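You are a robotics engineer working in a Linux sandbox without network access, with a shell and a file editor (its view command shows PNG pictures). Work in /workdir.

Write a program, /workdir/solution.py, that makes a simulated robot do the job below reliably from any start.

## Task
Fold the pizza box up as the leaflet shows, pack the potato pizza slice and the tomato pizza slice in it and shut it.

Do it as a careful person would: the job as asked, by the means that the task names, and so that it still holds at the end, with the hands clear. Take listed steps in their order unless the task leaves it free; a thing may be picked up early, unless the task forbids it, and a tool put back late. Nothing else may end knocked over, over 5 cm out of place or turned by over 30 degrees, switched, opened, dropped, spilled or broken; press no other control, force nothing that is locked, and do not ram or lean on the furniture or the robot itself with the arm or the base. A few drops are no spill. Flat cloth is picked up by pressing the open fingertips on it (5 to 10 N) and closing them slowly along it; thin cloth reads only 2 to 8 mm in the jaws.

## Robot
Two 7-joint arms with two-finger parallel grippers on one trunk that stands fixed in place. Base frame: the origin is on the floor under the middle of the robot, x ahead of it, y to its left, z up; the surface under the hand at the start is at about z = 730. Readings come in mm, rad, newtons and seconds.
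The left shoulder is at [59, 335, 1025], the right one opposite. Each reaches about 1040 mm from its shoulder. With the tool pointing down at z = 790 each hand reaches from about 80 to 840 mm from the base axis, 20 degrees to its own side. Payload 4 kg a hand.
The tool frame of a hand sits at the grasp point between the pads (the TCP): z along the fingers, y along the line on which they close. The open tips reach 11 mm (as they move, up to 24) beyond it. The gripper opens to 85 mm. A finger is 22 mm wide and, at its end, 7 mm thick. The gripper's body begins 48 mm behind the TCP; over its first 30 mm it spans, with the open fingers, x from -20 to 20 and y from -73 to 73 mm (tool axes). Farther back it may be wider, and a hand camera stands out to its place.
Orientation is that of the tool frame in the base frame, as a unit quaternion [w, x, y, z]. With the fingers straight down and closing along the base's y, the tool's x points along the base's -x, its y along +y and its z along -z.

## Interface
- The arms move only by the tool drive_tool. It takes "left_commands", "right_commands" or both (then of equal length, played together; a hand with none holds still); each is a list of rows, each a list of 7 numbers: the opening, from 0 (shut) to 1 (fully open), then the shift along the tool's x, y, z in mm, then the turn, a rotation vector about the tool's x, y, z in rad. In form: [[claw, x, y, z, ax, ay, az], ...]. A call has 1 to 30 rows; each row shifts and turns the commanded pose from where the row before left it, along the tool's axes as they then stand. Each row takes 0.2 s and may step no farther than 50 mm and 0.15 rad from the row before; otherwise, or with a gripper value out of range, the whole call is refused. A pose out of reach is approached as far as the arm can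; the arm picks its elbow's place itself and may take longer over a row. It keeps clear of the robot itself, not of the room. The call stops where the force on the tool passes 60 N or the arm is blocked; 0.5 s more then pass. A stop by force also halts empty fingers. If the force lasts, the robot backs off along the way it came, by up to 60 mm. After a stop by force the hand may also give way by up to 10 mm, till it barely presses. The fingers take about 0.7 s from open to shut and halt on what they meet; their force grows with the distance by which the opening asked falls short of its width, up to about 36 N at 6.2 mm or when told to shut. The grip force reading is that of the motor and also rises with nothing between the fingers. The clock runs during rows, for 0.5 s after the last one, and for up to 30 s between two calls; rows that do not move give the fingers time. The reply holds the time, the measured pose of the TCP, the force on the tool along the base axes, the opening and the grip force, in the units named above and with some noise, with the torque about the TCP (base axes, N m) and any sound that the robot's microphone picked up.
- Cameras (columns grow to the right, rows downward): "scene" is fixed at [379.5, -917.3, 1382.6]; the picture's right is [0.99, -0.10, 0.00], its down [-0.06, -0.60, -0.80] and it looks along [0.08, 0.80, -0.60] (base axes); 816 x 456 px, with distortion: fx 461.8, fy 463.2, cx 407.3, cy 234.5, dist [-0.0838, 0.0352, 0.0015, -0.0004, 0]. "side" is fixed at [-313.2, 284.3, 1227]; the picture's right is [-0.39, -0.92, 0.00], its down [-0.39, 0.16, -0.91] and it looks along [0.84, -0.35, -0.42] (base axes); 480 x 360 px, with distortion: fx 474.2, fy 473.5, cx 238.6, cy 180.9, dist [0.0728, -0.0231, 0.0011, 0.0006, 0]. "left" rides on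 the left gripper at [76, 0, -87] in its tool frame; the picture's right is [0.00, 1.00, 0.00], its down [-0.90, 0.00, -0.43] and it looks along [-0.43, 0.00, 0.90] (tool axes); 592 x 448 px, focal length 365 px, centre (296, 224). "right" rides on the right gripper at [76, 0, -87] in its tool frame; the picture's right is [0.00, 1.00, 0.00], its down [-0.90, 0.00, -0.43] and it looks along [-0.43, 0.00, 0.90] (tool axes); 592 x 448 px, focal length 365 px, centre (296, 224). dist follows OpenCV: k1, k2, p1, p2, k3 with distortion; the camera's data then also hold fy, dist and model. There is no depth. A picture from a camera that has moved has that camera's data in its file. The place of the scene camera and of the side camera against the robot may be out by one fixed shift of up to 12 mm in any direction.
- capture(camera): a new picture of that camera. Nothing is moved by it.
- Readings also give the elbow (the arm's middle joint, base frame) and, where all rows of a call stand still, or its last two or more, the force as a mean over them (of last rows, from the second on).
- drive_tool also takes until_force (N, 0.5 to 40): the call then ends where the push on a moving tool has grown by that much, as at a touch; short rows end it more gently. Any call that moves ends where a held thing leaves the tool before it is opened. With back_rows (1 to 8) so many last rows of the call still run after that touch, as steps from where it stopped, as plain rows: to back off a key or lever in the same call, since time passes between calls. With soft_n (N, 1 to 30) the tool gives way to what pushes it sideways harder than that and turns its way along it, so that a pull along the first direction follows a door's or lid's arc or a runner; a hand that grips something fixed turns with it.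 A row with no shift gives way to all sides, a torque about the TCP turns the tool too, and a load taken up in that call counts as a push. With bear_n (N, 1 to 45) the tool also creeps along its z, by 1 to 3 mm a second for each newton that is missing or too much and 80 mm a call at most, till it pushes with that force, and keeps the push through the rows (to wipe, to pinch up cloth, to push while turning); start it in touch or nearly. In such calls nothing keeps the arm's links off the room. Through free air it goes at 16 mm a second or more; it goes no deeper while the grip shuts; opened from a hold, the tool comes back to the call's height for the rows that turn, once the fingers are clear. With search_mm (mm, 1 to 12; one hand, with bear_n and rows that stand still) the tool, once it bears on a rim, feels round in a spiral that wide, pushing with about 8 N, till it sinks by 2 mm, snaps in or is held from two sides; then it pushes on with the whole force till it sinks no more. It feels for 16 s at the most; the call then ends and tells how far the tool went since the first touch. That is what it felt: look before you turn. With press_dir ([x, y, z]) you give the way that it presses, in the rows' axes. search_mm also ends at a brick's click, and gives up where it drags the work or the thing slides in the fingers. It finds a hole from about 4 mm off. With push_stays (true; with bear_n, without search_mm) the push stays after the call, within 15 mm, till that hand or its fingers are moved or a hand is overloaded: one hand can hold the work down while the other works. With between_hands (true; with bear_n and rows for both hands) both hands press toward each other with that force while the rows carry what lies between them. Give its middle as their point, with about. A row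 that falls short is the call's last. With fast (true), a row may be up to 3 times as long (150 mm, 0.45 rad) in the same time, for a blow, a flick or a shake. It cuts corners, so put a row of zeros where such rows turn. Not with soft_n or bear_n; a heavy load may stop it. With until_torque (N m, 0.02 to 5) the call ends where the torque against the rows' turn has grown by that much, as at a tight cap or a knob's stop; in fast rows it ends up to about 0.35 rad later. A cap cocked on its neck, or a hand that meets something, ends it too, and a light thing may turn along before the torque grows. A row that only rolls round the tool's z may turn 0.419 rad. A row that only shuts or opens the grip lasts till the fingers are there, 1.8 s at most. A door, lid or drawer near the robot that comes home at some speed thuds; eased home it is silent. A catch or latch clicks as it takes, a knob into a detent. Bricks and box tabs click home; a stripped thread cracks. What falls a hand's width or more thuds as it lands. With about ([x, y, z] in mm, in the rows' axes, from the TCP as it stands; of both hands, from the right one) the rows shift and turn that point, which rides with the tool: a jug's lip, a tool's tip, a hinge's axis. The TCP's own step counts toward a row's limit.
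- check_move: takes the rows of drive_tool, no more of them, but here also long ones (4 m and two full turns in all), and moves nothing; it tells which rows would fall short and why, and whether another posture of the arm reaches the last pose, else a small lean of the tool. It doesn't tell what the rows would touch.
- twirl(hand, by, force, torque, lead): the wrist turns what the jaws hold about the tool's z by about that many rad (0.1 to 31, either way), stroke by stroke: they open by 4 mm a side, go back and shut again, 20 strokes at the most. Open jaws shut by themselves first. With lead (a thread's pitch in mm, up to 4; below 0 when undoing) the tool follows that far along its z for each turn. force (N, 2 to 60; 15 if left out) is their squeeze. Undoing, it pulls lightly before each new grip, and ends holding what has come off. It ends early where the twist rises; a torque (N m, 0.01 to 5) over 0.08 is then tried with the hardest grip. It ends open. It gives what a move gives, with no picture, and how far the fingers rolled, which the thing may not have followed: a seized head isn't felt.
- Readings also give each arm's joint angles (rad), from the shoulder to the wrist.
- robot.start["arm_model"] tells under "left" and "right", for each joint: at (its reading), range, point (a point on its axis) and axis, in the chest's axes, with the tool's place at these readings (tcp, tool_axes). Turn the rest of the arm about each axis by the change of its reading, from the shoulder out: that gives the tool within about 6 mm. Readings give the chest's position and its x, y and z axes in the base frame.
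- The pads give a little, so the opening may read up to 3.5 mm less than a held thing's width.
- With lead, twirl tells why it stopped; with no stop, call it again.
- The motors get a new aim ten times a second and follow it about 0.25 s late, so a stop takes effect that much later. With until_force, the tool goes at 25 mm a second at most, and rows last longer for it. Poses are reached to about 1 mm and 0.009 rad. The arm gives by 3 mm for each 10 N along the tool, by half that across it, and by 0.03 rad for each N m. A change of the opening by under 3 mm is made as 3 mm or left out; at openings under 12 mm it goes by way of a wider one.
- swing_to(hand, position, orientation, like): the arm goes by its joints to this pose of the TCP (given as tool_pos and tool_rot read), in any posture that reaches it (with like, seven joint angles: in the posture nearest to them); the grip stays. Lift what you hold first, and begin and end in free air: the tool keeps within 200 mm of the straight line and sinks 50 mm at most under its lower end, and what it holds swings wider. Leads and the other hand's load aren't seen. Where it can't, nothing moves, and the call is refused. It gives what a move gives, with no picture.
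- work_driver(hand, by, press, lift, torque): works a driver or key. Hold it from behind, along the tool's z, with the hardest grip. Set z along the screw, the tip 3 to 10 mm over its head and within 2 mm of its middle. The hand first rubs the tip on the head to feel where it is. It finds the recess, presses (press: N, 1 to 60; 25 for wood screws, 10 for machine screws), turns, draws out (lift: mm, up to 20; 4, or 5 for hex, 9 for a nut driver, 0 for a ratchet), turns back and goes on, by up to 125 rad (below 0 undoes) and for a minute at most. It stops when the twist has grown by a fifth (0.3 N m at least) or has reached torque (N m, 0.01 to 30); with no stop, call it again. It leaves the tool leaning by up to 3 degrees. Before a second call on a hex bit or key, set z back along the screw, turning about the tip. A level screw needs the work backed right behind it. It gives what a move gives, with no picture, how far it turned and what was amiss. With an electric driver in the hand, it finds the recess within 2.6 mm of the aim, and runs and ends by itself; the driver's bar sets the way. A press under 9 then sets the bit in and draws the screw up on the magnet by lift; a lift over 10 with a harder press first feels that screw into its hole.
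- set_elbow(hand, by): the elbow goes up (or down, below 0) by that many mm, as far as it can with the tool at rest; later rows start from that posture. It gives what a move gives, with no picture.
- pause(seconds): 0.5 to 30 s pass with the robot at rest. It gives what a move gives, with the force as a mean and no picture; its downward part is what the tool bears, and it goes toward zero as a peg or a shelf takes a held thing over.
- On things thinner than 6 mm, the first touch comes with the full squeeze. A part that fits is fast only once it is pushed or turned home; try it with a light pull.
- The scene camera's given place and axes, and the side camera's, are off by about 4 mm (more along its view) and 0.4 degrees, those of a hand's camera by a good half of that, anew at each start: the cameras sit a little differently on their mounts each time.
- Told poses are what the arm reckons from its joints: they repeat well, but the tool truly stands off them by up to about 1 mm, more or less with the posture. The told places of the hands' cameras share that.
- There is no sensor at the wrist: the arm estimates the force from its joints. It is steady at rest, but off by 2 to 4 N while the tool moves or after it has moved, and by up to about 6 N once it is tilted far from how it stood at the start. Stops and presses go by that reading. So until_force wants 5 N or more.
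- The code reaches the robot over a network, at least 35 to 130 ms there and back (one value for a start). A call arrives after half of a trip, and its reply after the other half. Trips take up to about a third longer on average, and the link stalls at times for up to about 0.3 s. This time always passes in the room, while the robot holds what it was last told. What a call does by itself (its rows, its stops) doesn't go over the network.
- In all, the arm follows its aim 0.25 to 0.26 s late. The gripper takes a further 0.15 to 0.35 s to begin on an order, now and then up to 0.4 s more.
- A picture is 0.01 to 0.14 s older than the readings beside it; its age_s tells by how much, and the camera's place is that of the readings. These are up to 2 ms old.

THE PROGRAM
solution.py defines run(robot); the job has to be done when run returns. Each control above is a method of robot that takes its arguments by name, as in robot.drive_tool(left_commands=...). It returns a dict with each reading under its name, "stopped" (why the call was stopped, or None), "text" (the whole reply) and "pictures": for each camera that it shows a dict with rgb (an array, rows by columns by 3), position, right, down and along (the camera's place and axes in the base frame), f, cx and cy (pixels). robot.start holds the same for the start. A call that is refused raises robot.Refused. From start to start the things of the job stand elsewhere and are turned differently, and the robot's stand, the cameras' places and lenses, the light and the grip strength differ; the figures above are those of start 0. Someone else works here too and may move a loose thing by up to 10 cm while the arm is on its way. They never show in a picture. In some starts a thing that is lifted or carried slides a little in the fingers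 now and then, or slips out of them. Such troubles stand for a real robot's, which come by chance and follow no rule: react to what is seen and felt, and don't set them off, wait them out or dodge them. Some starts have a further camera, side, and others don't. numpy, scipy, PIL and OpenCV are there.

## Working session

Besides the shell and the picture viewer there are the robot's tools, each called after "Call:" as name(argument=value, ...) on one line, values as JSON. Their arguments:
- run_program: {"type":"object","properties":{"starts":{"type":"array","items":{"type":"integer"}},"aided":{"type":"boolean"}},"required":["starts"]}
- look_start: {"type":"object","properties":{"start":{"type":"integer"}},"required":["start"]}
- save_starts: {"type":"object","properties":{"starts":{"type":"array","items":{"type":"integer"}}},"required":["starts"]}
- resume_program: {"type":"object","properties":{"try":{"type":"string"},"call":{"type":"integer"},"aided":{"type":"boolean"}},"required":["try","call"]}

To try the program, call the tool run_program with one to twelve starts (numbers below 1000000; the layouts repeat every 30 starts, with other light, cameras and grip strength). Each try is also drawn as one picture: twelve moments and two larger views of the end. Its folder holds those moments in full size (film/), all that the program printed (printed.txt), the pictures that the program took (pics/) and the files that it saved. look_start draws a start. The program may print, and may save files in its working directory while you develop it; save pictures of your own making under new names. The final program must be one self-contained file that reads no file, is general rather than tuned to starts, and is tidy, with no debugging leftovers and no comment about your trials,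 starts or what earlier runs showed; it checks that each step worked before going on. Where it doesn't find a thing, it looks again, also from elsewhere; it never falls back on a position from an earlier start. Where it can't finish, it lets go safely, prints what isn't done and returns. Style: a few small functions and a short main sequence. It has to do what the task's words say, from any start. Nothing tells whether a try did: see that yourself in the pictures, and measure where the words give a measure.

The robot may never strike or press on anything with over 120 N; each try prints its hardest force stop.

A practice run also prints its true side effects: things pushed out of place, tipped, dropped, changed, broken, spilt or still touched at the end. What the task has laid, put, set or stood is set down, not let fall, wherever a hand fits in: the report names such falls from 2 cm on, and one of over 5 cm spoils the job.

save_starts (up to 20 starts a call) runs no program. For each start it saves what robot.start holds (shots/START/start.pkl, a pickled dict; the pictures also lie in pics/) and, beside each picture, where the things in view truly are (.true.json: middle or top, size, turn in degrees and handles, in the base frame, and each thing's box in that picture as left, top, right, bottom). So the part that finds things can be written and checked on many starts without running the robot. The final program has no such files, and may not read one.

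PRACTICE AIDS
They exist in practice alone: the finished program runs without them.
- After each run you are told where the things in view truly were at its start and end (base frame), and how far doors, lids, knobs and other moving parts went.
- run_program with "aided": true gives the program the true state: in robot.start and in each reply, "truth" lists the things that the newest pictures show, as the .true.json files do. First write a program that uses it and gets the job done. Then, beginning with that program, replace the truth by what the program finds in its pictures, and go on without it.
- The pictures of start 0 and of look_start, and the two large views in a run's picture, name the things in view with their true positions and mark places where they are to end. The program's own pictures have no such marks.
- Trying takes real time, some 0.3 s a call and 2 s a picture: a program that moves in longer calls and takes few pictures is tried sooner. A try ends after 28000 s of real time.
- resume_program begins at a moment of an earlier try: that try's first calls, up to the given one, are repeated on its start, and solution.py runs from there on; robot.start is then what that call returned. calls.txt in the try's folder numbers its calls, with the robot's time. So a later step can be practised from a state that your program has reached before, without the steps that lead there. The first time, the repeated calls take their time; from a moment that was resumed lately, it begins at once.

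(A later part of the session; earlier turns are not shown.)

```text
truly, parts that move: pizza box back wall turns from 90 (shut) to 0 (open) degrees: -0 at the start, -1.5 to 90.6 on the way, 87.6 at the end; pizza box left side turns from 90 (shut) to 0 (open) degrees: 0 at the start, 0 to 142.5 on the way, 89.6 at the end; pizza box left back ear turns from 90 (shut) to 0 (open) degrees: 0 at the start, -16.3 to 161.7 on the way, 89.6 at the end; pizza box right side turns from 90 (shut) to 0 (open) degrees: 0 at the start, 0 to 142.3 on the way, 89.6 at the end; pizza box right back ear turns from 90 (shut) to 0 (open) degrees: 0 at the start, -15.9 to 164.3 on the way, 89.7 at the end; pizza box inner wall turns from 90 (shut) to 0 (open) degrees: 0 at the start, 0 to 151.3 on the way, 97 at the end; pizza box front wall turns from 90 (shut) to 0 (open) degrees: -0 at the start, -0.4 to 90.7 on the way, 89.5 at the end; pizza box lid turns from 90 (shut) to 0 (open) degrees: 0 at the start, -0.2 to 94.6 on the way, 94.6 at the end

start 129: the program ran to its end; ended at 733 s after 331 calls; force stops 0; side effects: pizza slice was dropped, not set down; potato pizza slice was let fall 5 cm into its place; picture: runs/083_start129/film.png
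truly, at the start (base frame, mm): pizza box middle [538.0, -248.0, 731.0], turned 144.0 degrees; potato pizza slice middle [588.0, 200.0, 754.0], turned -124.0 degrees; pizza box inside top [537.0, -249.0, 733.0], turned 144.0 degrees; tomato pizza slice middle [535.0, 128.0, 754.0], turned -129.0 degrees; small serving board middle [562.0, 164.0, 736.0], turned -126.0 degrees; pizza box back wall middle [469.0, -342.0, 731.0], turned to -0.0 degrees (shut 90.0, open 0.0); pizza box left back ear middle [560.0, -407.0, 731.0], turned to 0.0 degrees (shut 90.0, open 0.0); pizza box left side middle [628.0, -314.0, 731.0], turned to -0.0 degrees (shut 90.0, open 0.0); pizza box right back ear middle [380.0, -276.0, 731.0], turned to 0.0 degrees (shut 90.0, open 0.0); pizza box right side middle [448.0, -182.0, 731.0], turned to 0.0 degrees (shut 90.0, open 0.0); pizza box lid middle [404.0, -432.0, 731.0], turned to -0.0 degrees (shut 90.0, open 0.0); pizza box left lid wing middle [484.0, -495.0, 731.0], turned to 0.0 degrees (shut 90.0, open 0.0); pizza box front wall middle [607.0, -153.0, 731.0], turned to -0.0 degrees (shut 90.0, open 0.0); pizza box right lid wing middle [320.0, -375.0, 731.0], turned to 0.0 degrees (shut 90.0, open 0.0); pizza box left front ear middle [698.0, -219.0, 731.0], turned to -0.0 degrees (shut 90.0, open 0.0); pizza box wall top middle [624.0, -130.0, 731.0], turned to -0.0 degrees (shut 90.0, open 0.0)
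truly, at the end (base frame, mm): pizza box middle [485.0, -226.0, 731.0], turned 170.0 degrees; potato pizza slice middle [540.0, 26.0, 749.0], turned -83.0 degrees; pizza box inside top [485.0, -228.0, 733.0], turned 170.0 degrees; tomato pizza slice middle [535.0, 128.0, 754.0], turned -129.0 degrees; pizza box wall top middle [501.0, -139.0, 782.0], turned to 85.0 degrees (shut 90.0, open 0.0); pizza box inner wall middle [500.0, -143.0, 757.0], turned to 94.1 degrees (shut 90.0, open 0.0); pizza box front wall middle [501.0, -136.0, 757.0], turned to 89.4 degrees (shut 90.0, open 0.0); pizza box left front ear middle [558.0, -149.0, 757.0], turned to 89.6 degrees (shut 90.0, open 0.0); pizza box right front ear middle [444.0, -129.0, 757.0], turned to 89.6 degrees (shut 90.0, open 0.0); pizza box left side middle [570.0, -242.0, 757.0], turned to 88.9 degrees (shut 90.0, open 0.0); pizza box right side middle [399.0, -210.0, 757.0], turned to 88.9 degrees (shut 90.0, open 0.0); pizza box lid flap middle [436.0, -493.0, 877.0], turned to 60.1 degrees (shut 90.0, open 0.0); pizza box right back ear middle [411.0, -303.0, 757.0], turned to 87.9 degrees (shut 90.0, open 0.0); pizza box left back ear middle [527.0, -325.0, 757.0], turned to 86.5 degrees (shut 90.0, open 0.0); pizza box back wall middle [464.0, -339.0, 742.0], turned to 24.0 degrees (shut 90.0, open 0.0); pizza box left lid wing middle [531.0, -434.0, 822.0], turned to 87.3 degrees (shut 90.0, open 0.0)
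truly, parts that move: pizza box back wall turns from 90 (shut) to 0 (open) degrees: -0 at the start, -1.3 to 90.5 on the way, 24 at the end; pizza box left back ear turns from 90 (shut) to 0 (open) degrees: 0 at the start, -16.3 to 161 on the way, 86.5 at the end; pizza box left side turns from 90 (shut) to 0 (open) degrees: -0 at the start, -0 to 142.4 on the way, 88.9 at the end; pizza box right back ear turns from 90 (shut) to 0 (open) degrees: 0 at the start, -10.3 to 161.2 on the way, 87.9 at the end; pizza box right side turns from 90 (shut) to 0 (open) degrees: 0 at the start, 0 to 139.9 on the way, 88.9 at the end; pizza box lid turns from 90 (shut) to 0 (open) degrees: -0 at the start, -0.4 to 40.5 on the way, 13.5 at the end; pizza box left lid wing turns from 90 (shut) to 0 (open) degrees: 0 at the start, -0.2 to 146.9 on the way, 87.3 at the end; pizza box front wall turns from 90 (shut) to 0 (open) degrees: -0 at the start, -0.3 to 90.7 on the way, 89.4 at the end
Stopped: a slice does not stay in the box. Not done: pack the potato slice, pack the tomato slice, shut the box.

start 130: the program ran to its end; ended at 615 s after 278 calls; force stops 0; side effects: none; picture: runs/083_start130/film.png
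truly, at the start (base frame, mm): pizza box middle [380.0, -301.0, 731.0], turned 164.0 degrees; potato pizza slice middle [487.0, 15.0, 754.0], turned 141.0 degrees; pizza box inside top [380.0, -302.0, 733.0], turned 164.0 degrees; tomato pizza slice middle [419.0, 74.0, 754.0], turned 136.0 degrees; pizza box leaflet middle [702.0, -332.0, 863.0], turned -104.0 degrees; pizza box left back ear middle [456.0, -443.0, 731.0], turned to 0.0 degrees (shut 90.0, open 0.0); pizza box left side middle [488.0, -331.0, 731.0], turned to 0.0 degrees (shut 90.0, open 0.0); pizza box left lid wing middle [415.0, -551.0, 731.0], turned to 0.0 degrees (shut 90.0, open 0.0); pizza box back wall middle [349.0, -413.0, 731.0], turned to -0.0 degrees (shut 90.0, open 0.0); pizza box left front ear middle [520.0, -218.0, 731.0], turned to -0.0 degrees (shut 90.0, open 0.0); pizza box lid middle [318.0, -520.0, 731.0], turned to 0.0 degrees (shut 90.0, open 0.0); pizza box front wall middle [412.0, -188.0, 731.0], turned to -0.0 degrees (shut 90.0, open 0.0); pizza box lid flap middle [289.0, -623.0, 731.0], turned to 0.0 degrees (shut 90.0, open 0.0); pizza box right back ear middle [241.0, -382.0, 731.0], turned to 0.0 degrees (shut 90.0, open 0.0); pizza box wall top middle [420.0, -161.0, 731.0], turned to -0.0 degrees (shut 90.0, open 0.0); pizza box right lid wing middle [219.0, -496.0, 731.0], turned to 0.0 degrees (shut 90.0, open 0.0)
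truly, at the end (base frame, mm): pizza box middle [387.0, -297.0, 731.0], turned 176.0 degrees; potato pizza slice middle [353.0, -300.0, 745.0], turned 176.0 degrees; pizza box inside top [387.0, -299.0, 733.0], turned 176.0 degrees; tomato pizza slice middle [422.0, -305.0, 745.0], turned 176.0 degrees; pizza box wall top middle [393.0, -209.0, 782.0], turned to 86.9 degrees (shut 90.0, open 0.0); pizza box front wall middle [393.0, -206.0, 757.0], turned to 89.5 degrees (shut 90.0, open 0.0); pizza box inner wall middle [393.0, -212.0, 757.0], turned to 93.3 degrees (shut 90.0, open 0.0); pizza box lid flap middle [392.0, -217.0, 755.0], turned to 84.2 degrees (shut 90.0, open 0.0); pizza box left front ear middle [450.0, -213.0, 757.0], turned to 89.6 degrees (shut 90.0, open 0.0); pizza box right front ear middle [336.0, -205.0, 757.0], turned to 89.6 degrees (shut 90.0, open 0.0); pizza box lid middle [386.0, -304.0, 779.0], turned to 94.3 degrees (shut 90.0, open 0.0); pizza box left lid wing middle [469.0, -307.0, 759.0], turned to 87.9 degrees (shut 90.0, open 0.0); pizza box right lid wing middle [304.0, -296.0, 759.0], turned to 87.9 degrees (shut 90.0, open 0.0); pizza box left side middle [473.0, -303.0, 757.0], turned to 89.6 degrees (shut 90.0, open 0.0); pizza box right side middle [300.0, -291.0, 757.0], turned to 89.6 degrees (shut 90.0, open 0.0); pizza box back wall middle [381.0, -390.0, 757.0], turned to 87.6 degrees (shut 90.0, open 0.0)
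truly, parts that move: pizza box left back ear turns from 90 (shut) to 0 (open) degrees: 0 at the start, -17.5 to 165 on the way, 89.5 at the end; pizza box left side turns from 90 (shut) to 0 (open) degrees: 0 at the start, 0 to 143 on the way, 89.6 at the end; pizza box left lid wing turns from 90 (shut) to 0 (open) degrees: 0 at the start, -0.1 to 146.7 on the way, 87.9 at the end; pizza box back wall turns from 90 (shut) to 0 (open) degrees: -0 at the start, -1 to 90.6 on the way, 87.6 at the end; pizza box left front ear turns from 90 (shut) to 0 (open) degrees: -0 at the start, -17.5 to 160.8 on the way, 89.6 at the end; pizza box lid turns from 90 (shut) to 0 (open) degrees: 0 at the start, -0.1 to 94.4 on the way, 94.3 at the end; pizza box front wall turns from 90 (shut) to 0 (open) degrees: -0 at the start, -0.2 to 91.6 on the way, 89.5 at the end; pizza box lid flap turns from 90 (shut) to 0 (open) degrees: 0 at the start, -45.6 to 106.4 on the way, 84.2 at the end

start 131: the program ran to its end; ended at 676 s after 313 calls; force stops 0; side effects: none; picture: runs/083_start131/film.png
truly, at the start (base frame, mm): pizza box middle [505.0, 9.0, 731.0], turned 139.0 degrees; potato pizza slice middle [655.0, 275.0, 754.0], turned 163.0 degrees; pizza box inside top [504.0, 8.0, 733.0], turned 139.0 degrees; tomato pizza slice middle [570.0, 303.0, 754.0], turned 158.0 degrees; pizza box back wall middle [428.0, -79.0, 731.0], turned to -0.0 degrees (shut 90.0, open 0.0); pizza box left back ear middle [513.0, -151.0, 731.0], turned to 0.0 degrees (shut 90.0, open 0.0); pizza box right back ear middle [345.0, -5.0, 731.0], turned to 0.0 degrees (shut 90.0, open 0.0); pizza box left side middle [589.0, -64.0, 731.0], turned to -0.0 degrees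 (shut 90.0, open 0.0); pizza box right side middle [421.0, 83.0, 731.0], turned to 0.0 degrees (shut 90.0, open 0.0); pizza box lid middle [355.0, -163.0, 731.0], turned to 0.0 degrees (shut 90.0, open 0.0); pizza box left lid wing middle [430.0, -232.0, 731.0], turned to 0.0 degrees (shut 90.0, open 0.0); pizza box right lid wing middle [276.0, -99.0, 731.0], turned to 0.0 degrees (shut 90.0, open 0.0); pizza box front wall middle [582.0, 98.0, 731.0], turned to -0.0 degrees (shut 90.0, open 0.0); pizza box left front ear middle [666.0, 25.0, 731.0], turned to -0.0 degrees (shut 90.0, open 0.0); pizza box wall top middle [600.0, 119.0, 731.0], turned to -0.0 degrees (shut 90.0, open 0.0); pizza box right front ear middle [498.0, 171.0, 731.0], turned to -0.0 degrees (shut 90.0, open 0.0)
truly, at the end (base frame, mm): pizza box middle [442.0, -168.0, 731.0], turned 178.0 degrees; potato pizza slice middle [406.0, -170.0, 745.0], turned 178.0 degrees; pizza box inside top [442.0, -169.0, 733.0], turned 178.0 degrees; tomato pizza slice middle [477.0, -175.0, 745.0], turned 178.0 degrees; pizza box wall top middle [445.0, -79.0, 782.0], turned to 80.0 degrees (shut 90.0, open 0.0); pizza box inner wall middle [445.0, -82.0, 758.0], turned to 100.3 degrees (shut 90.0, open 0.0); pizza box front wall middle [445.0, -76.0, 757.0], turned to 89.6 degrees (shut 90.0, open 0.0); pizza box lid flap middle [445.0, -87.0, 756.0], turned to 84.2 degrees (shut 90.0, open 0.0); pizza box right front ear middle [388.0, -77.0, 757.0], turned to 89.6 degrees (shut 90.0, open 0.0); pizza box left front ear middle [503.0, -81.0, 757.0], turned to 89.6 degrees (shut 90.0, open 0.0); pizza box lid middle [442.0, -175.0, 779.0], turned to 94.1 degrees (shut 90.0, open 0.0); pizza box right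 lid wing middle [359.0, -169.0, 759.0], turned to 87.9 degrees (shut 90.0, open 0.0); pizza box left lid wing middle [525.0, -175.0, 759.0], turned to 87.9 degrees (shut 90.0, open 0.0); pizza box right side middle [356.0, -165.0, 757.0], turned to 89.5 degrees (shut 90.0, open 0.0); pizza box left side middle [529.0, -171.0, 757.0], turned to 89.5 degrees (shut 90.0, open 0.0); pizza box back wall middle [439.0, -260.0, 757.0], turned to 87.6 degrees (shut 90.0, open 0.0)
truly, parts that move: pizza box back wall turns from 90 (shut) to 0 (open) degrees: -0 at the start, -1.8 to 90.6 on the way, 87.6 at the end; pizza box left back ear turns from 90 (shut) to 0 (open) degrees: 0 at the start, -16.8 to 161.7 on the way, 89.7 at the end; pizza box right back ear turns from 90 (shut) to 0 (open) degrees: 0 at the start, -12.1 to 162.6 on the way, 89.7 at the end; pizza box left side turns from 90 (shut) to 0 (open) degrees: -0 at the start, -0 to 142.7 on the way, 89.5 at the end; pizza box right side turns from 90 (shut) to 0 (open) degrees: 0 at the start, 0 to 140.7 on the way, 89.5 at the end; pizza box lid turns from 90 (shut) to 0 (open) degrees: 0 at the start, -0.7 to 94.1 on the way, 94.1 at the end; pizza box left lid wing turns from 90 (shut) to 0 (open) degrees: 0 at the start, 0 to 145.3 on the way, 87.9 at the end; pizza box right lid wing turns from 90 (shut) to 0 (open) degrees: 0 at the start, 0 to 144.2 on the way, 87.9 at the end

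start 132: the program ran to its end; ended at 672 s after 309 calls; force stops 0; side effects: none; picture: runs/083_start132/film.png
truly, at the start (base frame, mm): pizza box middle [425.0, -170.0, 731.0], turned 174.0 degrees; potato pizza slice middle [445.0, 90.0, 754.0], turned 99.0 degrees; pizza box inside top [425.0, -172.0, 733.0], turned 174.0 degrees; tomato pizza slice middle [433.0, 179.0, 754.0], turned 94.0 degrees; pizza box leaflet middle [696.0, -245.0, 863.0], turned -82.0 degrees; pizza box left back ear middle [525.0, -297.0, 731.0], turned to 0.0 degrees (shut 90.0, open 0.0); pizza box left lid wing middle [503.0, -411.0, 731.0], turned to 0.0 degrees (shut 90.0, open 0.0); pizza box left side middle [536.0, -181.0, 731.0], turned to 0.0 degrees (shut 90.0, open 0.0); pizza box back wall middle [414.0, -287.0, 731.0], turned to -0.0 degrees (shut 90.0, open 0.0); pizza box lid middle [403.0, -398.0, 731.0], turned to 0.0 degrees (shut 90.0, open 0.0); small serving board middle [439.0, 135.0, 736.0], turned 97.0 degrees; pizza box left front ear middle [548.0, -65.0, 731.0], turned to -0.0 degrees (shut 90.0, open 0.0); pizza box right back ear middle [303.0, -275.0, 731.0], turned to 0.0 degrees (shut 90.0, open 0.0); pizza box lid flap middle [392.0, -504.0, 731.0], turned to 0.0 degrees (shut 90.0, open 0.0); pizza box right lid wing middle [301.0, -391.0, 731.0], turned to 0.0 degrees (shut 90.0, open 0.0); pizza box inner wall middle [442.0, 2.0, 731.0], turned to 0.0 degrees (shut 90.0, open 0.0)
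truly, at the end (base frame, mm): pizza box middle [419.0, -246.0, 731.0], turned 174.0 degrees; potato pizza slice middle [384.0, -248.0, 745.0], turned 174.0 degrees; pizza box inside top [418.0, -248.0, 733.0], turned 174.0 degrees; tomato pizza slice middle [454.0, -254.0, 745.0], turned 175.0 degrees; pizza box wall top middle [428.0, -158.0, 782.0], turned to 88.4 degrees (shut 90.0, open 0.0); pizza box front wall middle [428.0, -155.0, 757.0], turned to 89.4 degrees (shut 90.0, open 0.0); pizza box inner wall middle [427.0, -162.0, 757.0], turned to 90.9 degrees (shut 90.0, open 0.0); pizza box lid flap middle [427.0, -166.0, 754.0], turned to 85.1 degrees (shut 90.0, open 0.0); pizza box left front ear middle [485.0, -164.0, 757.0], turned to 89.6 degrees (shut 90.0, open 0.0); pizza box right front ear middle [370.0, -152.0, 757.0], turned to 89.6 degrees (shut 90.0, open 0.0); pizza box lid middle [418.0, -253.0, 778.0], turned to 94.6 degrees (shut 90.0, open 0.0); pizza box left lid wing middle [500.0, -259.0, 759.0], turned to 87.9 degrees (shut 90.0, open 0.0); pizza box right lid wing middle [336.0, -242.0, 759.0], turned to 87.9 degrees (shut 90.0, open 0.0); pizza box left side middle [505.0, -255.0, 757.0], turned to 89.6 degrees (shut 90.0, open 0.0); pizza box right side middle [332.0, -237.0, 757.0], turned to 89.6 degrees (shut 90.0, open 0.0); pizza box back wall middle [409.0, -338.0, 757.0], turned to 87.6 degrees (shut 90.0, open 0.0)
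truly, parts that move: pizza box left back ear turns from 90 (shut) to 0 (open) degrees: 0 at the start, -16.5 to 163.2 on the way, 89.5 at the end; pizza box left lid wing turns from 90 (shut) to 0 (open) degrees: 0 at the start, -0.2 to 146.6 on the way, 87.9 at the end; pizza box left side turns from 90 (shut) to 0 (open) degrees: 0 at the start, 0 to 142.5 on the way, 89.6 at the end; pizza box back wall turns from 90 (shut) to 0 (open) degrees: -0 at the start, -1.1 to 90.6 on the way, 87.6 at the end; pizza box lid turns from 90 (shut) to 0 (open) degrees: 0 at the start, -0.3 to 94.6 on the way, 94.6 at the end; pizza box left front ear turns from 90 (shut) to 0 (open) degrees: -0 at the start, -16.5 to 160.8 on the way, 89.6 at the end; pizza box right back ear turns from 90 (shut) to 0 (open) degrees: 0 at the start, -16.6 to 163.6 on the way, 89.5 at the end; pizza box lid flap turns from 90 (shut) to 0 (open) degrees: 0 at the start, -44.4 to 108.8 on the way, 85.1 at the end

start 133: the program ran to its end; ended at 604 s after 269 calls; force stops 0; side effects: none; picture: runs/083_start133/film.png
truly, at the start (base frame, mm): pizza box middle [381.0, -224.0, 731.0], turned 169.0 degrees; potato pizza slice middle [368.0, 209.0, 754.0], turned 169.0 degrees; pizza box inside top [381.0, -226.0, 733.0], turned 169.0 degrees; tomato pizza slice middle [280.0, 229.0, 754.0], turned 164.0 degrees; pizza box left back ear middle [469.0, -359.0, 731.0], turned to 0.0 degrees (shut 90.0, open 0.0); pizza box left side middle [491.0, -245.0, 731.0], turned to 0.0 degrees (shut 90.0, open 0.0); pizza box left lid wing middle [438.0, -471.0, 731.0], turned to 0.0 degrees (shut 90.0, open 0.0); pizza box back wall middle [359.0, -339.0, 731.0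], turned to -0.0 degrees (shut 90.0, open 0.0); pizza box leaflet middle [726.0, -170.0, 863.0], turned -96.0 degrees; pizza box lid middle [339.0, -448.0, 731.0], turned to 0.0 degrees (shut 90.0, open 0.0); small serving board middle [324.0, 219.0, 736.0], turned 167.0 degrees; pizza box left front ear middle [512.0, -129.0, 731.0], turned to -0.0 degrees (shut 90.0, open 0.0); pizza box inner wall middle [413.0, -54.0, 731.0], turned to 0.0 degrees (shut 90.0, open 0.0); pizza box wall top middle [408.0, -81.0, 731.0], turned to -0.0 degrees (shut 90.0, open 0.0); pizza box right back ear middle [250.0, -318.0, 731.0], turned to 0.0 degrees (shut 90.0, open 0.0); pizza box front wall middle [403.0, -109.0, 731.0], turned to -0.0 degrees (shut 90.0, open 0.0)
truly, at the end (base frame, mm): pizza box middle [441.0, -229.0, 731.0], turned 174.0 degrees; potato pizza slice middle [406.0, -229.0, 745.0], turned 173.0 degrees; pizza box inside top [441.0, -231.0, 733.0], turned 174.0 degrees; tomato pizza slice middle [476.0, -236.0, 745.0], turned 175.0 degrees; pizza box wall top middle [450.0, -141.0, 782.0], turned to 86.5 degrees (shut 90.0, open 0.0); pizza box front wall middle [450.0, -138.0, 757.0], turned to 89.4 degrees (shut 90.0, open 0.0); pizza box inner wall middle [450.0, -145.0, 757.0], turned to 92.7 degrees (shut 90.0, open 0.0); pizza box lid flap middle [449.0, -150.0, 754.0], turned to 85.1 degrees (shut 90.0, open 0.0); pizza box left front ear middle [507.0, -147.0, 757.0], turned to 89.6 degrees (shut 90.0, open 0.0); pizza box right front ear middle [393.0, -136.0, 757.0], turned to 89.6 degrees (shut 90.0, open 0.0); pizza box lid middle [440.0, -236.0, 778.0], turned to 94.6 degrees (shut 90.0, open 0.0); pizza box left lid wing middle [523.0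, -242.0, 759.0], turned to 87.9 degrees (shut 90.0, open 0.0); pizza box left side middle [527.0, -238.0, 757.0], turned to 89.6 degrees (shut 90.0, open 0.0); pizza box right lid wing middle [358.0, -226.0, 759.0], turned to 87.9 degrees (shut 90.0, open 0.0); pizza box right side middle [355.0, -221.0, 757.0], turned to 89.6 degrees (shut 90.0, open 0.0); pizza box back wall middle [432.0, -322.0, 757.0], turned to 87.6 degrees (shut 90.0, open 0.0)
truly, parts that move: pizza box left back ear turns from 90 (shut) to 0 (open) degrees: 0 at the start, -16.4 to 160.3 on the way, 89.6 at the end; pizza box left side turns from 90 (shut) to 0 (open) degrees: 0 at the start, 0 to 142.5 on the way, 89.6 at the end; pizza box left lid wing turns from 90 (shut) to 0 (open) degrees: 0 at the start, 0 to 143.3 on the way, 87.9 at the end; pizza box back wall turns from 90 (shut) to 0 (open) degrees: -0 at the start, -1.1 to 90.5 on the way, 87.6 at the end; pizza box lid turns from 90 (shut) to 0 (open) degrees: 0 at the start, -0.2 to 94.6 on the way, 94.6 at the end; pizza box left front ear turns from 90 (shut) to 0 (open) degrees: -0 at the start, -16.4 to 160.2 on the way, 89.6 at the end; pizza box inner wall turns from 90 (shut) to 0 (open) degrees: 0 at the start, 0 to 151 on the way, 92.7 at the end; pizza box wall top turns from 90 (shut) to 0 (open) degrees: -0 at the start, -0.5 to 89.9 on the way, 86.5 at the end

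start 134: the program ran to its end; ended at 667 s after 300 calls; force stops 0; side effects: none; picture: runs/083_start134/film.png
truly, at the start (base frame, mm): pizza box middle [449.0, -344.0, 731.0], turned 168.0 degrees; potato pizza slice middle [447.0, 23.0, 754.0], turned 51.0 degrees; pizza box inside top [449.0, -346.0, 733.0], turned 168.0 degrees; tomato pizza slice middle [506.0, 91.0, 754.0], turned 46.0 degrees; small serving board middle [476.0, 57.0, 736.0], turned 49.0 degrees; pizza box left lid wing middle [500.0, -592.0, 731.0], turned to 0.0 degrees (shut 90.0, open 0.0); pizza box lid middle [401.0, -567.0, 731.0], turned to 0.0 degrees (shut 90.0, open 0.0); pizza box left back ear middle [534.0, -481.0, 731.0], turned to 0.0 degrees (shut 90.0, open 0.0); pizza box back wall middle [425.0, -458.0, 731.0], turned to -0.0 degrees (shut 90.0, open 0.0); pizza box lid flap middle [379.0, -672.0, 731.0], turned to 0.0 degrees (shut 90.0, open 0.0); pizza box right front ear middle [364.0, -206.0, 731.0], turned to -0.0 degrees (shut 90.0, open 0.0); pizza box inner wall middle [485.0, -175.0, 731.0], turned to 0.0 degrees (shut 90.0, open 0.0); pizza box right lid wing middle [301.0, -549.0, 731.0], turned to 0.0 degrees (shut 90.0, open 0.0); pizza box wall top middle [479.0, -202.0, 731.0], turned to -0.0 degrees (shut 90.0, open 0.0); pizza box front wall middle [473.0, -230.0, 731.0], turned to -0.0 degrees (shut 90.0, open 0.0); pizza box right back ear middle [316.0, -435.0, 731.0], turned to 0.0 degrees (shut 90.0, open 0.0)
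truly, at the end (base frame, mm): pizza box middle [417.0, -246.0, 731.0], turned 175.0 degrees; potato pizza slice middle [381.0, -244.0, 745.0], turned 174.0 degrees; pizza box inside top [417.0, -248.0, 733.0], turned 175.0 degrees; tomato pizza slice middle [451.0, -256.0, 745.0], turned 174.0 degrees; pizza box wall top middle [425.0, -158.0, 782.0], turned to 86.5 degrees (shut 90.0, open 0.0); pizza box front wall middle [426.0, -154.0, 757.0], turned to 89.5 degrees (shut 90.0, open 0.0); pizza box inner wall middle [425.0, -161.0, 757.0], turned to 93.1 degrees (shut 90.0, open 0.0); pizza box lid flap middle [425.0, -166.0, 755.0], turned to 84.8 degrees (shut 90.0, open 0.0); pizza box left front ear middle [483.0, -163.0, 757.0], turned to 89.6 degrees (shut 90.0, open 0.0); pizza box right front ear middle [368.0, -152.0, 757.0], turned to 89.6 degrees (shut 90.0, open 0.0); pizza box lid middle [416.0, -253.0, 779.0], turned to 94.3 degrees (shut 90.0, open 0.0); pizza box left lid wing middle [499.0, -258.0, 759.0], turned to 87.9 degrees (shut 90.0, open 0.0); pizza box right lid wing middle [334.0, -242.0, 759.0], turned to 87.9 degrees (shut 90.0, open 0.0); pizza box left side middle [503.0, -254.0, 757.0], turned to 89.6 degrees (shut 90.0, open 0.0); pizza box right side middle [331.0, -238.0, 757.0], turned to 89.6 degrees (shut 90.0, open 0.0); pizza box back wall middle [408.0, -338.0, 757.0], turned to 87.6 degrees (shut 90.0, open 0.0)
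truly, parts that move: pizza box left lid wing turns from 90 (shut) to 0 (open) degrees: 0 at the start, -0.2 to 146.9 on the way, 87.9 at the end; pizza box lid turns from 90 (shut) to 0 (open) degrees: 0 at the start, -0.2 to 94.3 on the way, 94.3 at the end; pizza box left back ear turns from 90 (shut) to 0 (open) degrees: 0 at the start, -17.7 to 165 on the way, 89.6 at the end; pizza box back wall turns from 90 (shut) to 0 (open) degrees: -0 at the start, -1.3 to 90.5 on the way, 87.6 at the end; pizza box lid flap turns from 90 (shut) to 0 (open) degrees: 0 at the start, -41.2 to 108.2 on the way, 84.8 at the end; pizza box right front ear turns from 90 (shut) to 0 (open) degrees: -0 at the start, -17.3 to 164.1 on the way, 89.6 at the end; pizza box inner wall turns from 90 (shut) to 0 (open) degrees: 0 at the start, 0 to 151.6 on the way, 93.1 at the end; pizza box right lid wing turns from 90 (shut) to 0 (open) degrees: 0 at the start, 0 to 146.3 on the way, 87.9 at the end

start 135: the program ran to its end; ended at 601 s after 288 calls; force stops 0; side effects: none; picture: runs/083_start135/film.png
truly, at the start (base frame, mm): pizza box middle [393.0, -208.0, 731.0], turned 176.0 degrees; potato pizza slice middle [379.0, 197.0, 754.0], turned -127.0 degrees; pizza box inside top [393.0, -210.0, 733.0], turned 176.0 degrees; tomato pizza slice middle [323.0, 127.0, 754.0], turned -132.0 degrees; pizza box leaflet middle [701.0, -255.0, 863.0], turned -75.0 degrees; pizza box left back ear middle [498.0, -331.0, 731.0], turned to 0.0 degrees (shut 90.0, open 0.0); pizza box left side middle [505.0, -215.0, 731.0], turned to 0.0 degrees (shut 90.0, open 0.0); pizza box left lid wing middle [480.0, -445.0, 731.0], turned to 0.0 degrees (shut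 90.0, open 0.0); pizza box back wall middle [386.0, -324.0, 731.0], turned to -0.0 degrees (shut 90.0, open 0.0); pizza box left front ear middle [512.0, -98.0, 731.0], turned to -0.0 degrees (shut 90.0, open 0.0); small serving board middle [351.0, 162.0, 736.0], turned -129.0 degrees; pizza box lid middle [379.0, -436.0, 731.0], turned to 0.0 degrees (shut 90.0, open 0.0); pizza box front wall middle [401.0, -91.0, 731.0], turned to -0.0 degrees (shut 90.0, open 0.0); pizza box inner wall middle [404.0, -35.0, 731.0], turned to 0.0 degrees (shut 90.0, open 0.0); pizza box right back ear middle [275.0, -317.0, 731.0], turned to 0.0 degrees (shut 90.0, open 0.0); pizza box wall top middle [402.0, -63.0, 731.0], turned to -0.0 degrees (shut 90.0, open 0.0)
truly, at the end (base frame, mm): pizza box middle [408.0, -269.0, 731.0], turned 172.0 degrees; potato pizza slice middle [369.0, -268.0, 745.0], turned -10.0 degrees; pizza box inside top [408.0, -271.0, 733.0], turned 172.0 degrees; tomato pizza slice middle [440.0, -277.0, 745.0], turned -7.0 degrees; pizza box wall top middle [420.0, -181.0, 782.0], turned to 88.7 degrees (shut 90.0, open 0.0); pizza box front wall middle [420.0, -178.0, 757.0], turned to 89.4 degrees (shut 90.0, open 0.0); pizza box inner wall middle [419.0, -185.0, 757.0], turned to 90.5 degrees (shut 90.0, open 0.0); pizza box lid flap middle [419.0, -190.0, 754.0], turned to 85.2 degrees (shut 90.0, open 0.0); pizza box left front ear middle [477.0, -189.0, 757.0], turned to 89.6 degrees (shut 90.0, open 0.0); pizza box right front ear middle [363.0, -174.0, 757.0], turned to 89.6 degrees (shut 90.0, open 0.0); pizza box lid middle [407.0, -276.0, 778.0], turned to 94.5 degrees (shut 90.0, open 0.0); pizza box left lid wing middle [489.0, -285.0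, 759.0], turned to 87.9 degrees (shut 90.0, open 0.0); pizza box right lid wing middle [325.0, -262.0, 759.0], turned to 87.9 degrees (shut 90.0, open 0.0); pizza box left side middle [494.0, -281.0, 757.0], turned to 89.6 degrees (shut 90.0, open 0.0); pizza box right side middle [322.0, -257.0, 757.0], turned to 89.6 degrees (shut 90.0, open 0.0); pizza box back wall middle [395.0, -361.0, 757.0], turned to 87.7 degrees (shut 90.0, open 0.0)
truly, parts that move: pizza box left back ear turns from 90 (shut) to 0 (open) degrees: 0 at the start, -19.6 to 160.3 on the way, 89.7 at the end; pizza box left side turns from 90 (shut) to 0 (open) degrees: 0 at the start, 0 to 143.8 on the way, 89.6 at the end; pizza box left lid wing turns from 90 (shut) to 0 (open) degrees: 0 at the start, 0 to 147.3 on the way, 87.9 at the end; pizza box back wall turns from 90 (shut) to 0 (open) degrees: -0 at the start, -1.2 to 90.5 on the way, 87.7 at the end; pizza box left front ear turns from 90 (shut) to 0 (open) degrees: -0 at the start, -19.6 to 160 on the way, 89.6 at the end; pizza box lid turns from 90 (shut) to 0 (open) degrees: 0 at the start, -0.3 to 94.5 on the way, 94.5 at the end; pizza box front wall turns from 90 (shut) to 0 (open) degrees: -0 at the start, -0.3 to 90.6 on the way, 89.4 at the end; pizza box inner wall turns from 90 (shut) to 0 (open) degrees: 0 at the start, 0 to 151.3 on the way, 90.5 at the end

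start 136: the program ran to its end; ended at 637 s after 287 calls; force stops 0; side effects: none; picture: runs/083_start136/film.png
truly, at the start (base frame, mm): pizza box middle [359.0, -224.0, 731.0], turned -157.0 degrees; potato pizza slice middle [598.0, 166.0, 754.0], turned 168.0 degrees; pizza box inside top [359.0, -226.0, 733.0], turned -157.0 degrees; tomato pizza slice middle [511.0, 188.0, 754.0], turned 163.0 degrees; pizza box left lid wing middle [544.0, -397.0, 731.0], turned to 0.0 degrees (shut 90.0, open 0.0); pizza box left back ear middle [507.0, -287.0, 731.0], turned to 0.0 degrees (shut 90.0, open 0.0); pizza box lid middle [449.0, -434.0, 731.0], turned to 0.0 degrees (shut 90.0, open 0.0); pizza box back wall middle [405.0, -331.0, 731.0], turned to -0.0 degrees (shut 90.0, open 0.0); pizza box leaflet middle [726.0, -257.0, 863.0], turned -98.0 degrees; pizza box lid flap middle [491.0, -532.0, 731.0], turned to 0.0 degrees (shut 90.0, open 0.0); pizza box left side middle [461.0, -180.0, 731.0], turned to 0.0 degrees (shut 90.0, open 0.0); pizza box right lid wing middle [357.0, -477.0, 731.0], turned to 0.0 degrees (shut 90.0, open 0.0); pizza box right back ear middle [302.0, -375.0, 731.0], turned to 0.0 degrees (shut 90.0, open 0.0); small serving board middle [554.0, 177.0, 736.0], turned 166.0 degrees; pizza box left front ear middle [415.0, -72.0, 731.0], turned to -0.0 degrees (shut 90.0, open 0.0); pizza box right side middle [256.0, -268.0, 731.0], turned to 0.0 degrees (shut 90.0, open 0.0)
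truly, at the end (base frame, mm): pizza box middle [423.0, -224.0, 731.0], turned 178.0 degrees; potato pizza slice middle [388.0, -226.0, 745.0], turned 178.0 degrees; pizza box inside top [423.0, -226.0, 733.0], turned 178.0 degrees; tomato pizza slice middle [458.0, -229.0, 745.0], turned 177.0 degrees; pizza box wall top middle [426.0, -136.0, 782.0], turned to 87.3 degrees (shut 90.0, open 0.0); pizza box front wall middle [426.0, -133.0, 757.0], turned to 89.5 degrees (shut 90.0, open 0.0); pizza box inner wall middle [426.0, -140.0, 757.0], turned to 92.4 degrees (shut 90.0, open 0.0); pizza box lid flap middle [425.0, -144.0, 755.0], turned to 84.8 degrees (shut 90.0, open 0.0); pizza box left front ear middle [483.0, -138.0, 757.0], turned to 89.6 degrees (shut 90.0, open 0.0); pizza box right front ear middle [368.0, -134.0, 757.0], turned to 89.6 degrees (shut 90.0, open 0.0); pizza box lid middle [422.0, -232.0, 779.0], turned to 94.3 degrees (shut 90.0, open 0.0); pizza box left lid wing middle [505.0, -232.0, 759.0], turned to 87.9 degrees (shut 90.0, open 0.0); pizza box right lid wing middle [340.0, -226.0, 759.0], turned to 87.9 degrees (shut 90.0, open 0.0); pizza box left side middle [509.0, -227.0, 757.0], turned to 89.6 degrees (shut 90.0, open 0.0); pizza box right side middle [336.0, -221.0, 757.0], turned to 89.6 degrees (shut 90.0, open 0.0); pizza box back wall middle [419.0, -317.0, 757.0], turned to 87.6 degrees (shut 90.0, open 0.0)
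truly, parts that move: pizza box left lid wing turns from 90 (shut) to 0 (open) degrees: 0 at the start, 0 to 143.1 on the way, 87.9 at the end; pizza box left back ear turns from 90 (shut) to 0 (open) degrees: 0 at the start, -15 to 161.8 on the way, 89.5 at the end; pizza box lid turns from 90 (shut) to 0 (open) degrees: 0 at the start, -0.2 to 94.3 on the way, 94.3 at the end; pizza box back wall turns from 90 (shut) to 0 (open) degrees: -0 at the start, -1.2 to 90.5 on the way, 87.6 at the end; pizza box lid flap turns from 90 (shut) to 0 (open) degrees: 0 at the start, -31 to 107.6 on the way, 84.8 at the end; pizza box left side turns from 90 (shut) to 0 (open) degrees: 0 at the start, 0 to 142.1 on the way, 89.6 at the end; pizza box right lid wing turns from 90 (shut) to 0 (open) degrees: 0 at the start, 0 to 144.5 on the way, 87.9 at the end; pizza box right back ear turns from 90 (shut) to 0 (open) degrees: 0 at the start, -13.6 to 162.7 on the way, 89.5 at the end

start 137: the program ran to its end; ended at 660 s after 301 calls; force stops 0; side effects: none; picture: runs/083_start137/film.png
truly, at the start (base frame, mm): pizza box middle [422.0, -81.0, 731.0], turned 165.0 degrees; potato pizza slice middle [474.0, 309.0, 754.0], turned -158.0 degrees; pizza box inside top [422.0, -83.0, 733.0], turned 165.0 degrees; tomato pizza slice middle [390.0, 278.0, 754.0], turned -163.0 degrees; pizza box leaflet middle [703.0, -110.0, 863.0], turned -86.0 degrees; small serving board middle [432.0, 293.0, 736.0], turned -160.0 degrees; pizza box left side middle [530.0, -110.0, 731.0], turned to 0.0 degrees (shut 90.0, open 0.0); pizza box left back ear middle [500.0, -222.0, 731.0], turned to 0.0 degrees (shut 90.0, open 0.0); pizza box back wall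 middle [392.0, -194.0, 731.0], turned to -0.0 degrees (shut 90.0, open 0.0); pizza box left front ear middle [560.0, 4.0, 731.0], turned to -0.0 degrees (shut 90.0, open 0.0); pizza box left lid wing middle [461.0, -331.0, 731.0], turned to 0.0 degrees (shut 90.0, open 0.0); pizza box front wall middle [452.0, 32.0, 731.0], turned to -0.0 degrees (shut 90.0, open 0.0); pizza box lid middle [364.0, -302.0, 731.0], turned to 0.0 degrees (shut 90.0, open 0.0); pizza box wall top middle [459.0, 59.0, 731.0], turned to -0.0 degrees (shut 90.0, open 0.0); pizza box right side middle [314.0, -53.0, 731.0], turned to 0.0 degrees (shut 90.0, open 0.0); pizza box right back ear middle [285.0, -165.0, 731.0], turned to 0.0 degrees (shut 90.0, open 0.0)
truly, at the end (base frame, mm): pizza box middle [436.0, -212.0, 731.0], turned 174.0 degrees; potato pizza slice middle [401.0, -210.0, 745.0], turned 173.0 degrees; pizza box inside top [435.0, -214.0, 733.0], turned 174.0 degrees; tomato pizza slice middle [471.0, -218.0, 745.0], turned 174.0 degrees; pizza box wall top middle [445.0, -124.0, 782.0], turned to 82.3 degrees (shut 90.0, open 0.0); pizza box inner wall middle [445.0, -128.0, 758.0], turned to 96.8 degrees (shut 90.0, open 0.0); pizza box front wall middle [446.0, -121.0, 757.0], turned to 89.5 degrees (shut 90.0, open 0.0); pizza box lid flap middle [444.0, -133.0, 754.0], turned to 85.3 degrees (shut 90.0, open 0.0); pizza box left front ear middle [502.0, -131.0, 757.0], turned to 89.6 degrees (shut 90.0, open 0.0); pizza box right front ear middle [388.0, -118.0, 757.0], turned to 89.6 degrees (shut 90.0, open 0.0); pizza box lid middle [435.0, -219.0, 778.0], turned to 94.5 degrees (shut 90.0, open 0.0); pizza box left lid wing middle [517.0, -226.0, 759.0],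 turned to 87.9 degrees (shut 90.0, open 0.0); pizza box left side middle [522.0, -222.0, 757.0], turned to 89.6 degrees (shut 90.0, open 0.0); pizza box right lid wing middle [353.0, -208.0, 759.0], turned to 87.9 degrees (shut 90.0, open 0.0); pizza box right side middle [349.0, -203.0, 757.0], turned to 89.6 degrees (shut 90.0, open 0.0); pizza box leaflet middle [703.0, -110.0, 863.0], turned -86.0 degrees
truly, parts that move: pizza box left side turns from 90 (shut) to 0 (open) degrees: 0 at the start, 0 to 141.8 on the way, 89.6 at the end; pizza box left back ear turns from 90 (shut) to 0 (open) degrees: 0 at the start, -14.5 to 163.7 on the way, 89.8 at the end; pizza box back wall turns from 90 (shut) to 0 (open) degrees: -0 at the start, -2 to 90.5 on the way, 87.7 at the end; pizza box left front ear turns from 90 (shut) to 0 (open) degrees: -0 at the start, -14.5 to 161.2 on the way, 89.6 at the end; pizza box left lid wing turns from 90 (shut) to 0 (open) degrees: 0 at the start, -0.1 to 146.6 on the way, 87.9 at the end; pizza box front wall turns from 90 (shut) to 0 (open) degrees: -0 at the start, -0.2 to 91.6 on the way, 89.5 at the end; pizza box lid turns from 90 (shut) to 0 (open) degrees: 0 at the start, -0.3 to 94.5 on the way, 94.5 at the end; pizza box wall top turns from 90 (shut) to 0 (open) degrees: -0 at the start, -0.5 to 85 on the way, 82.3 at the end
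```

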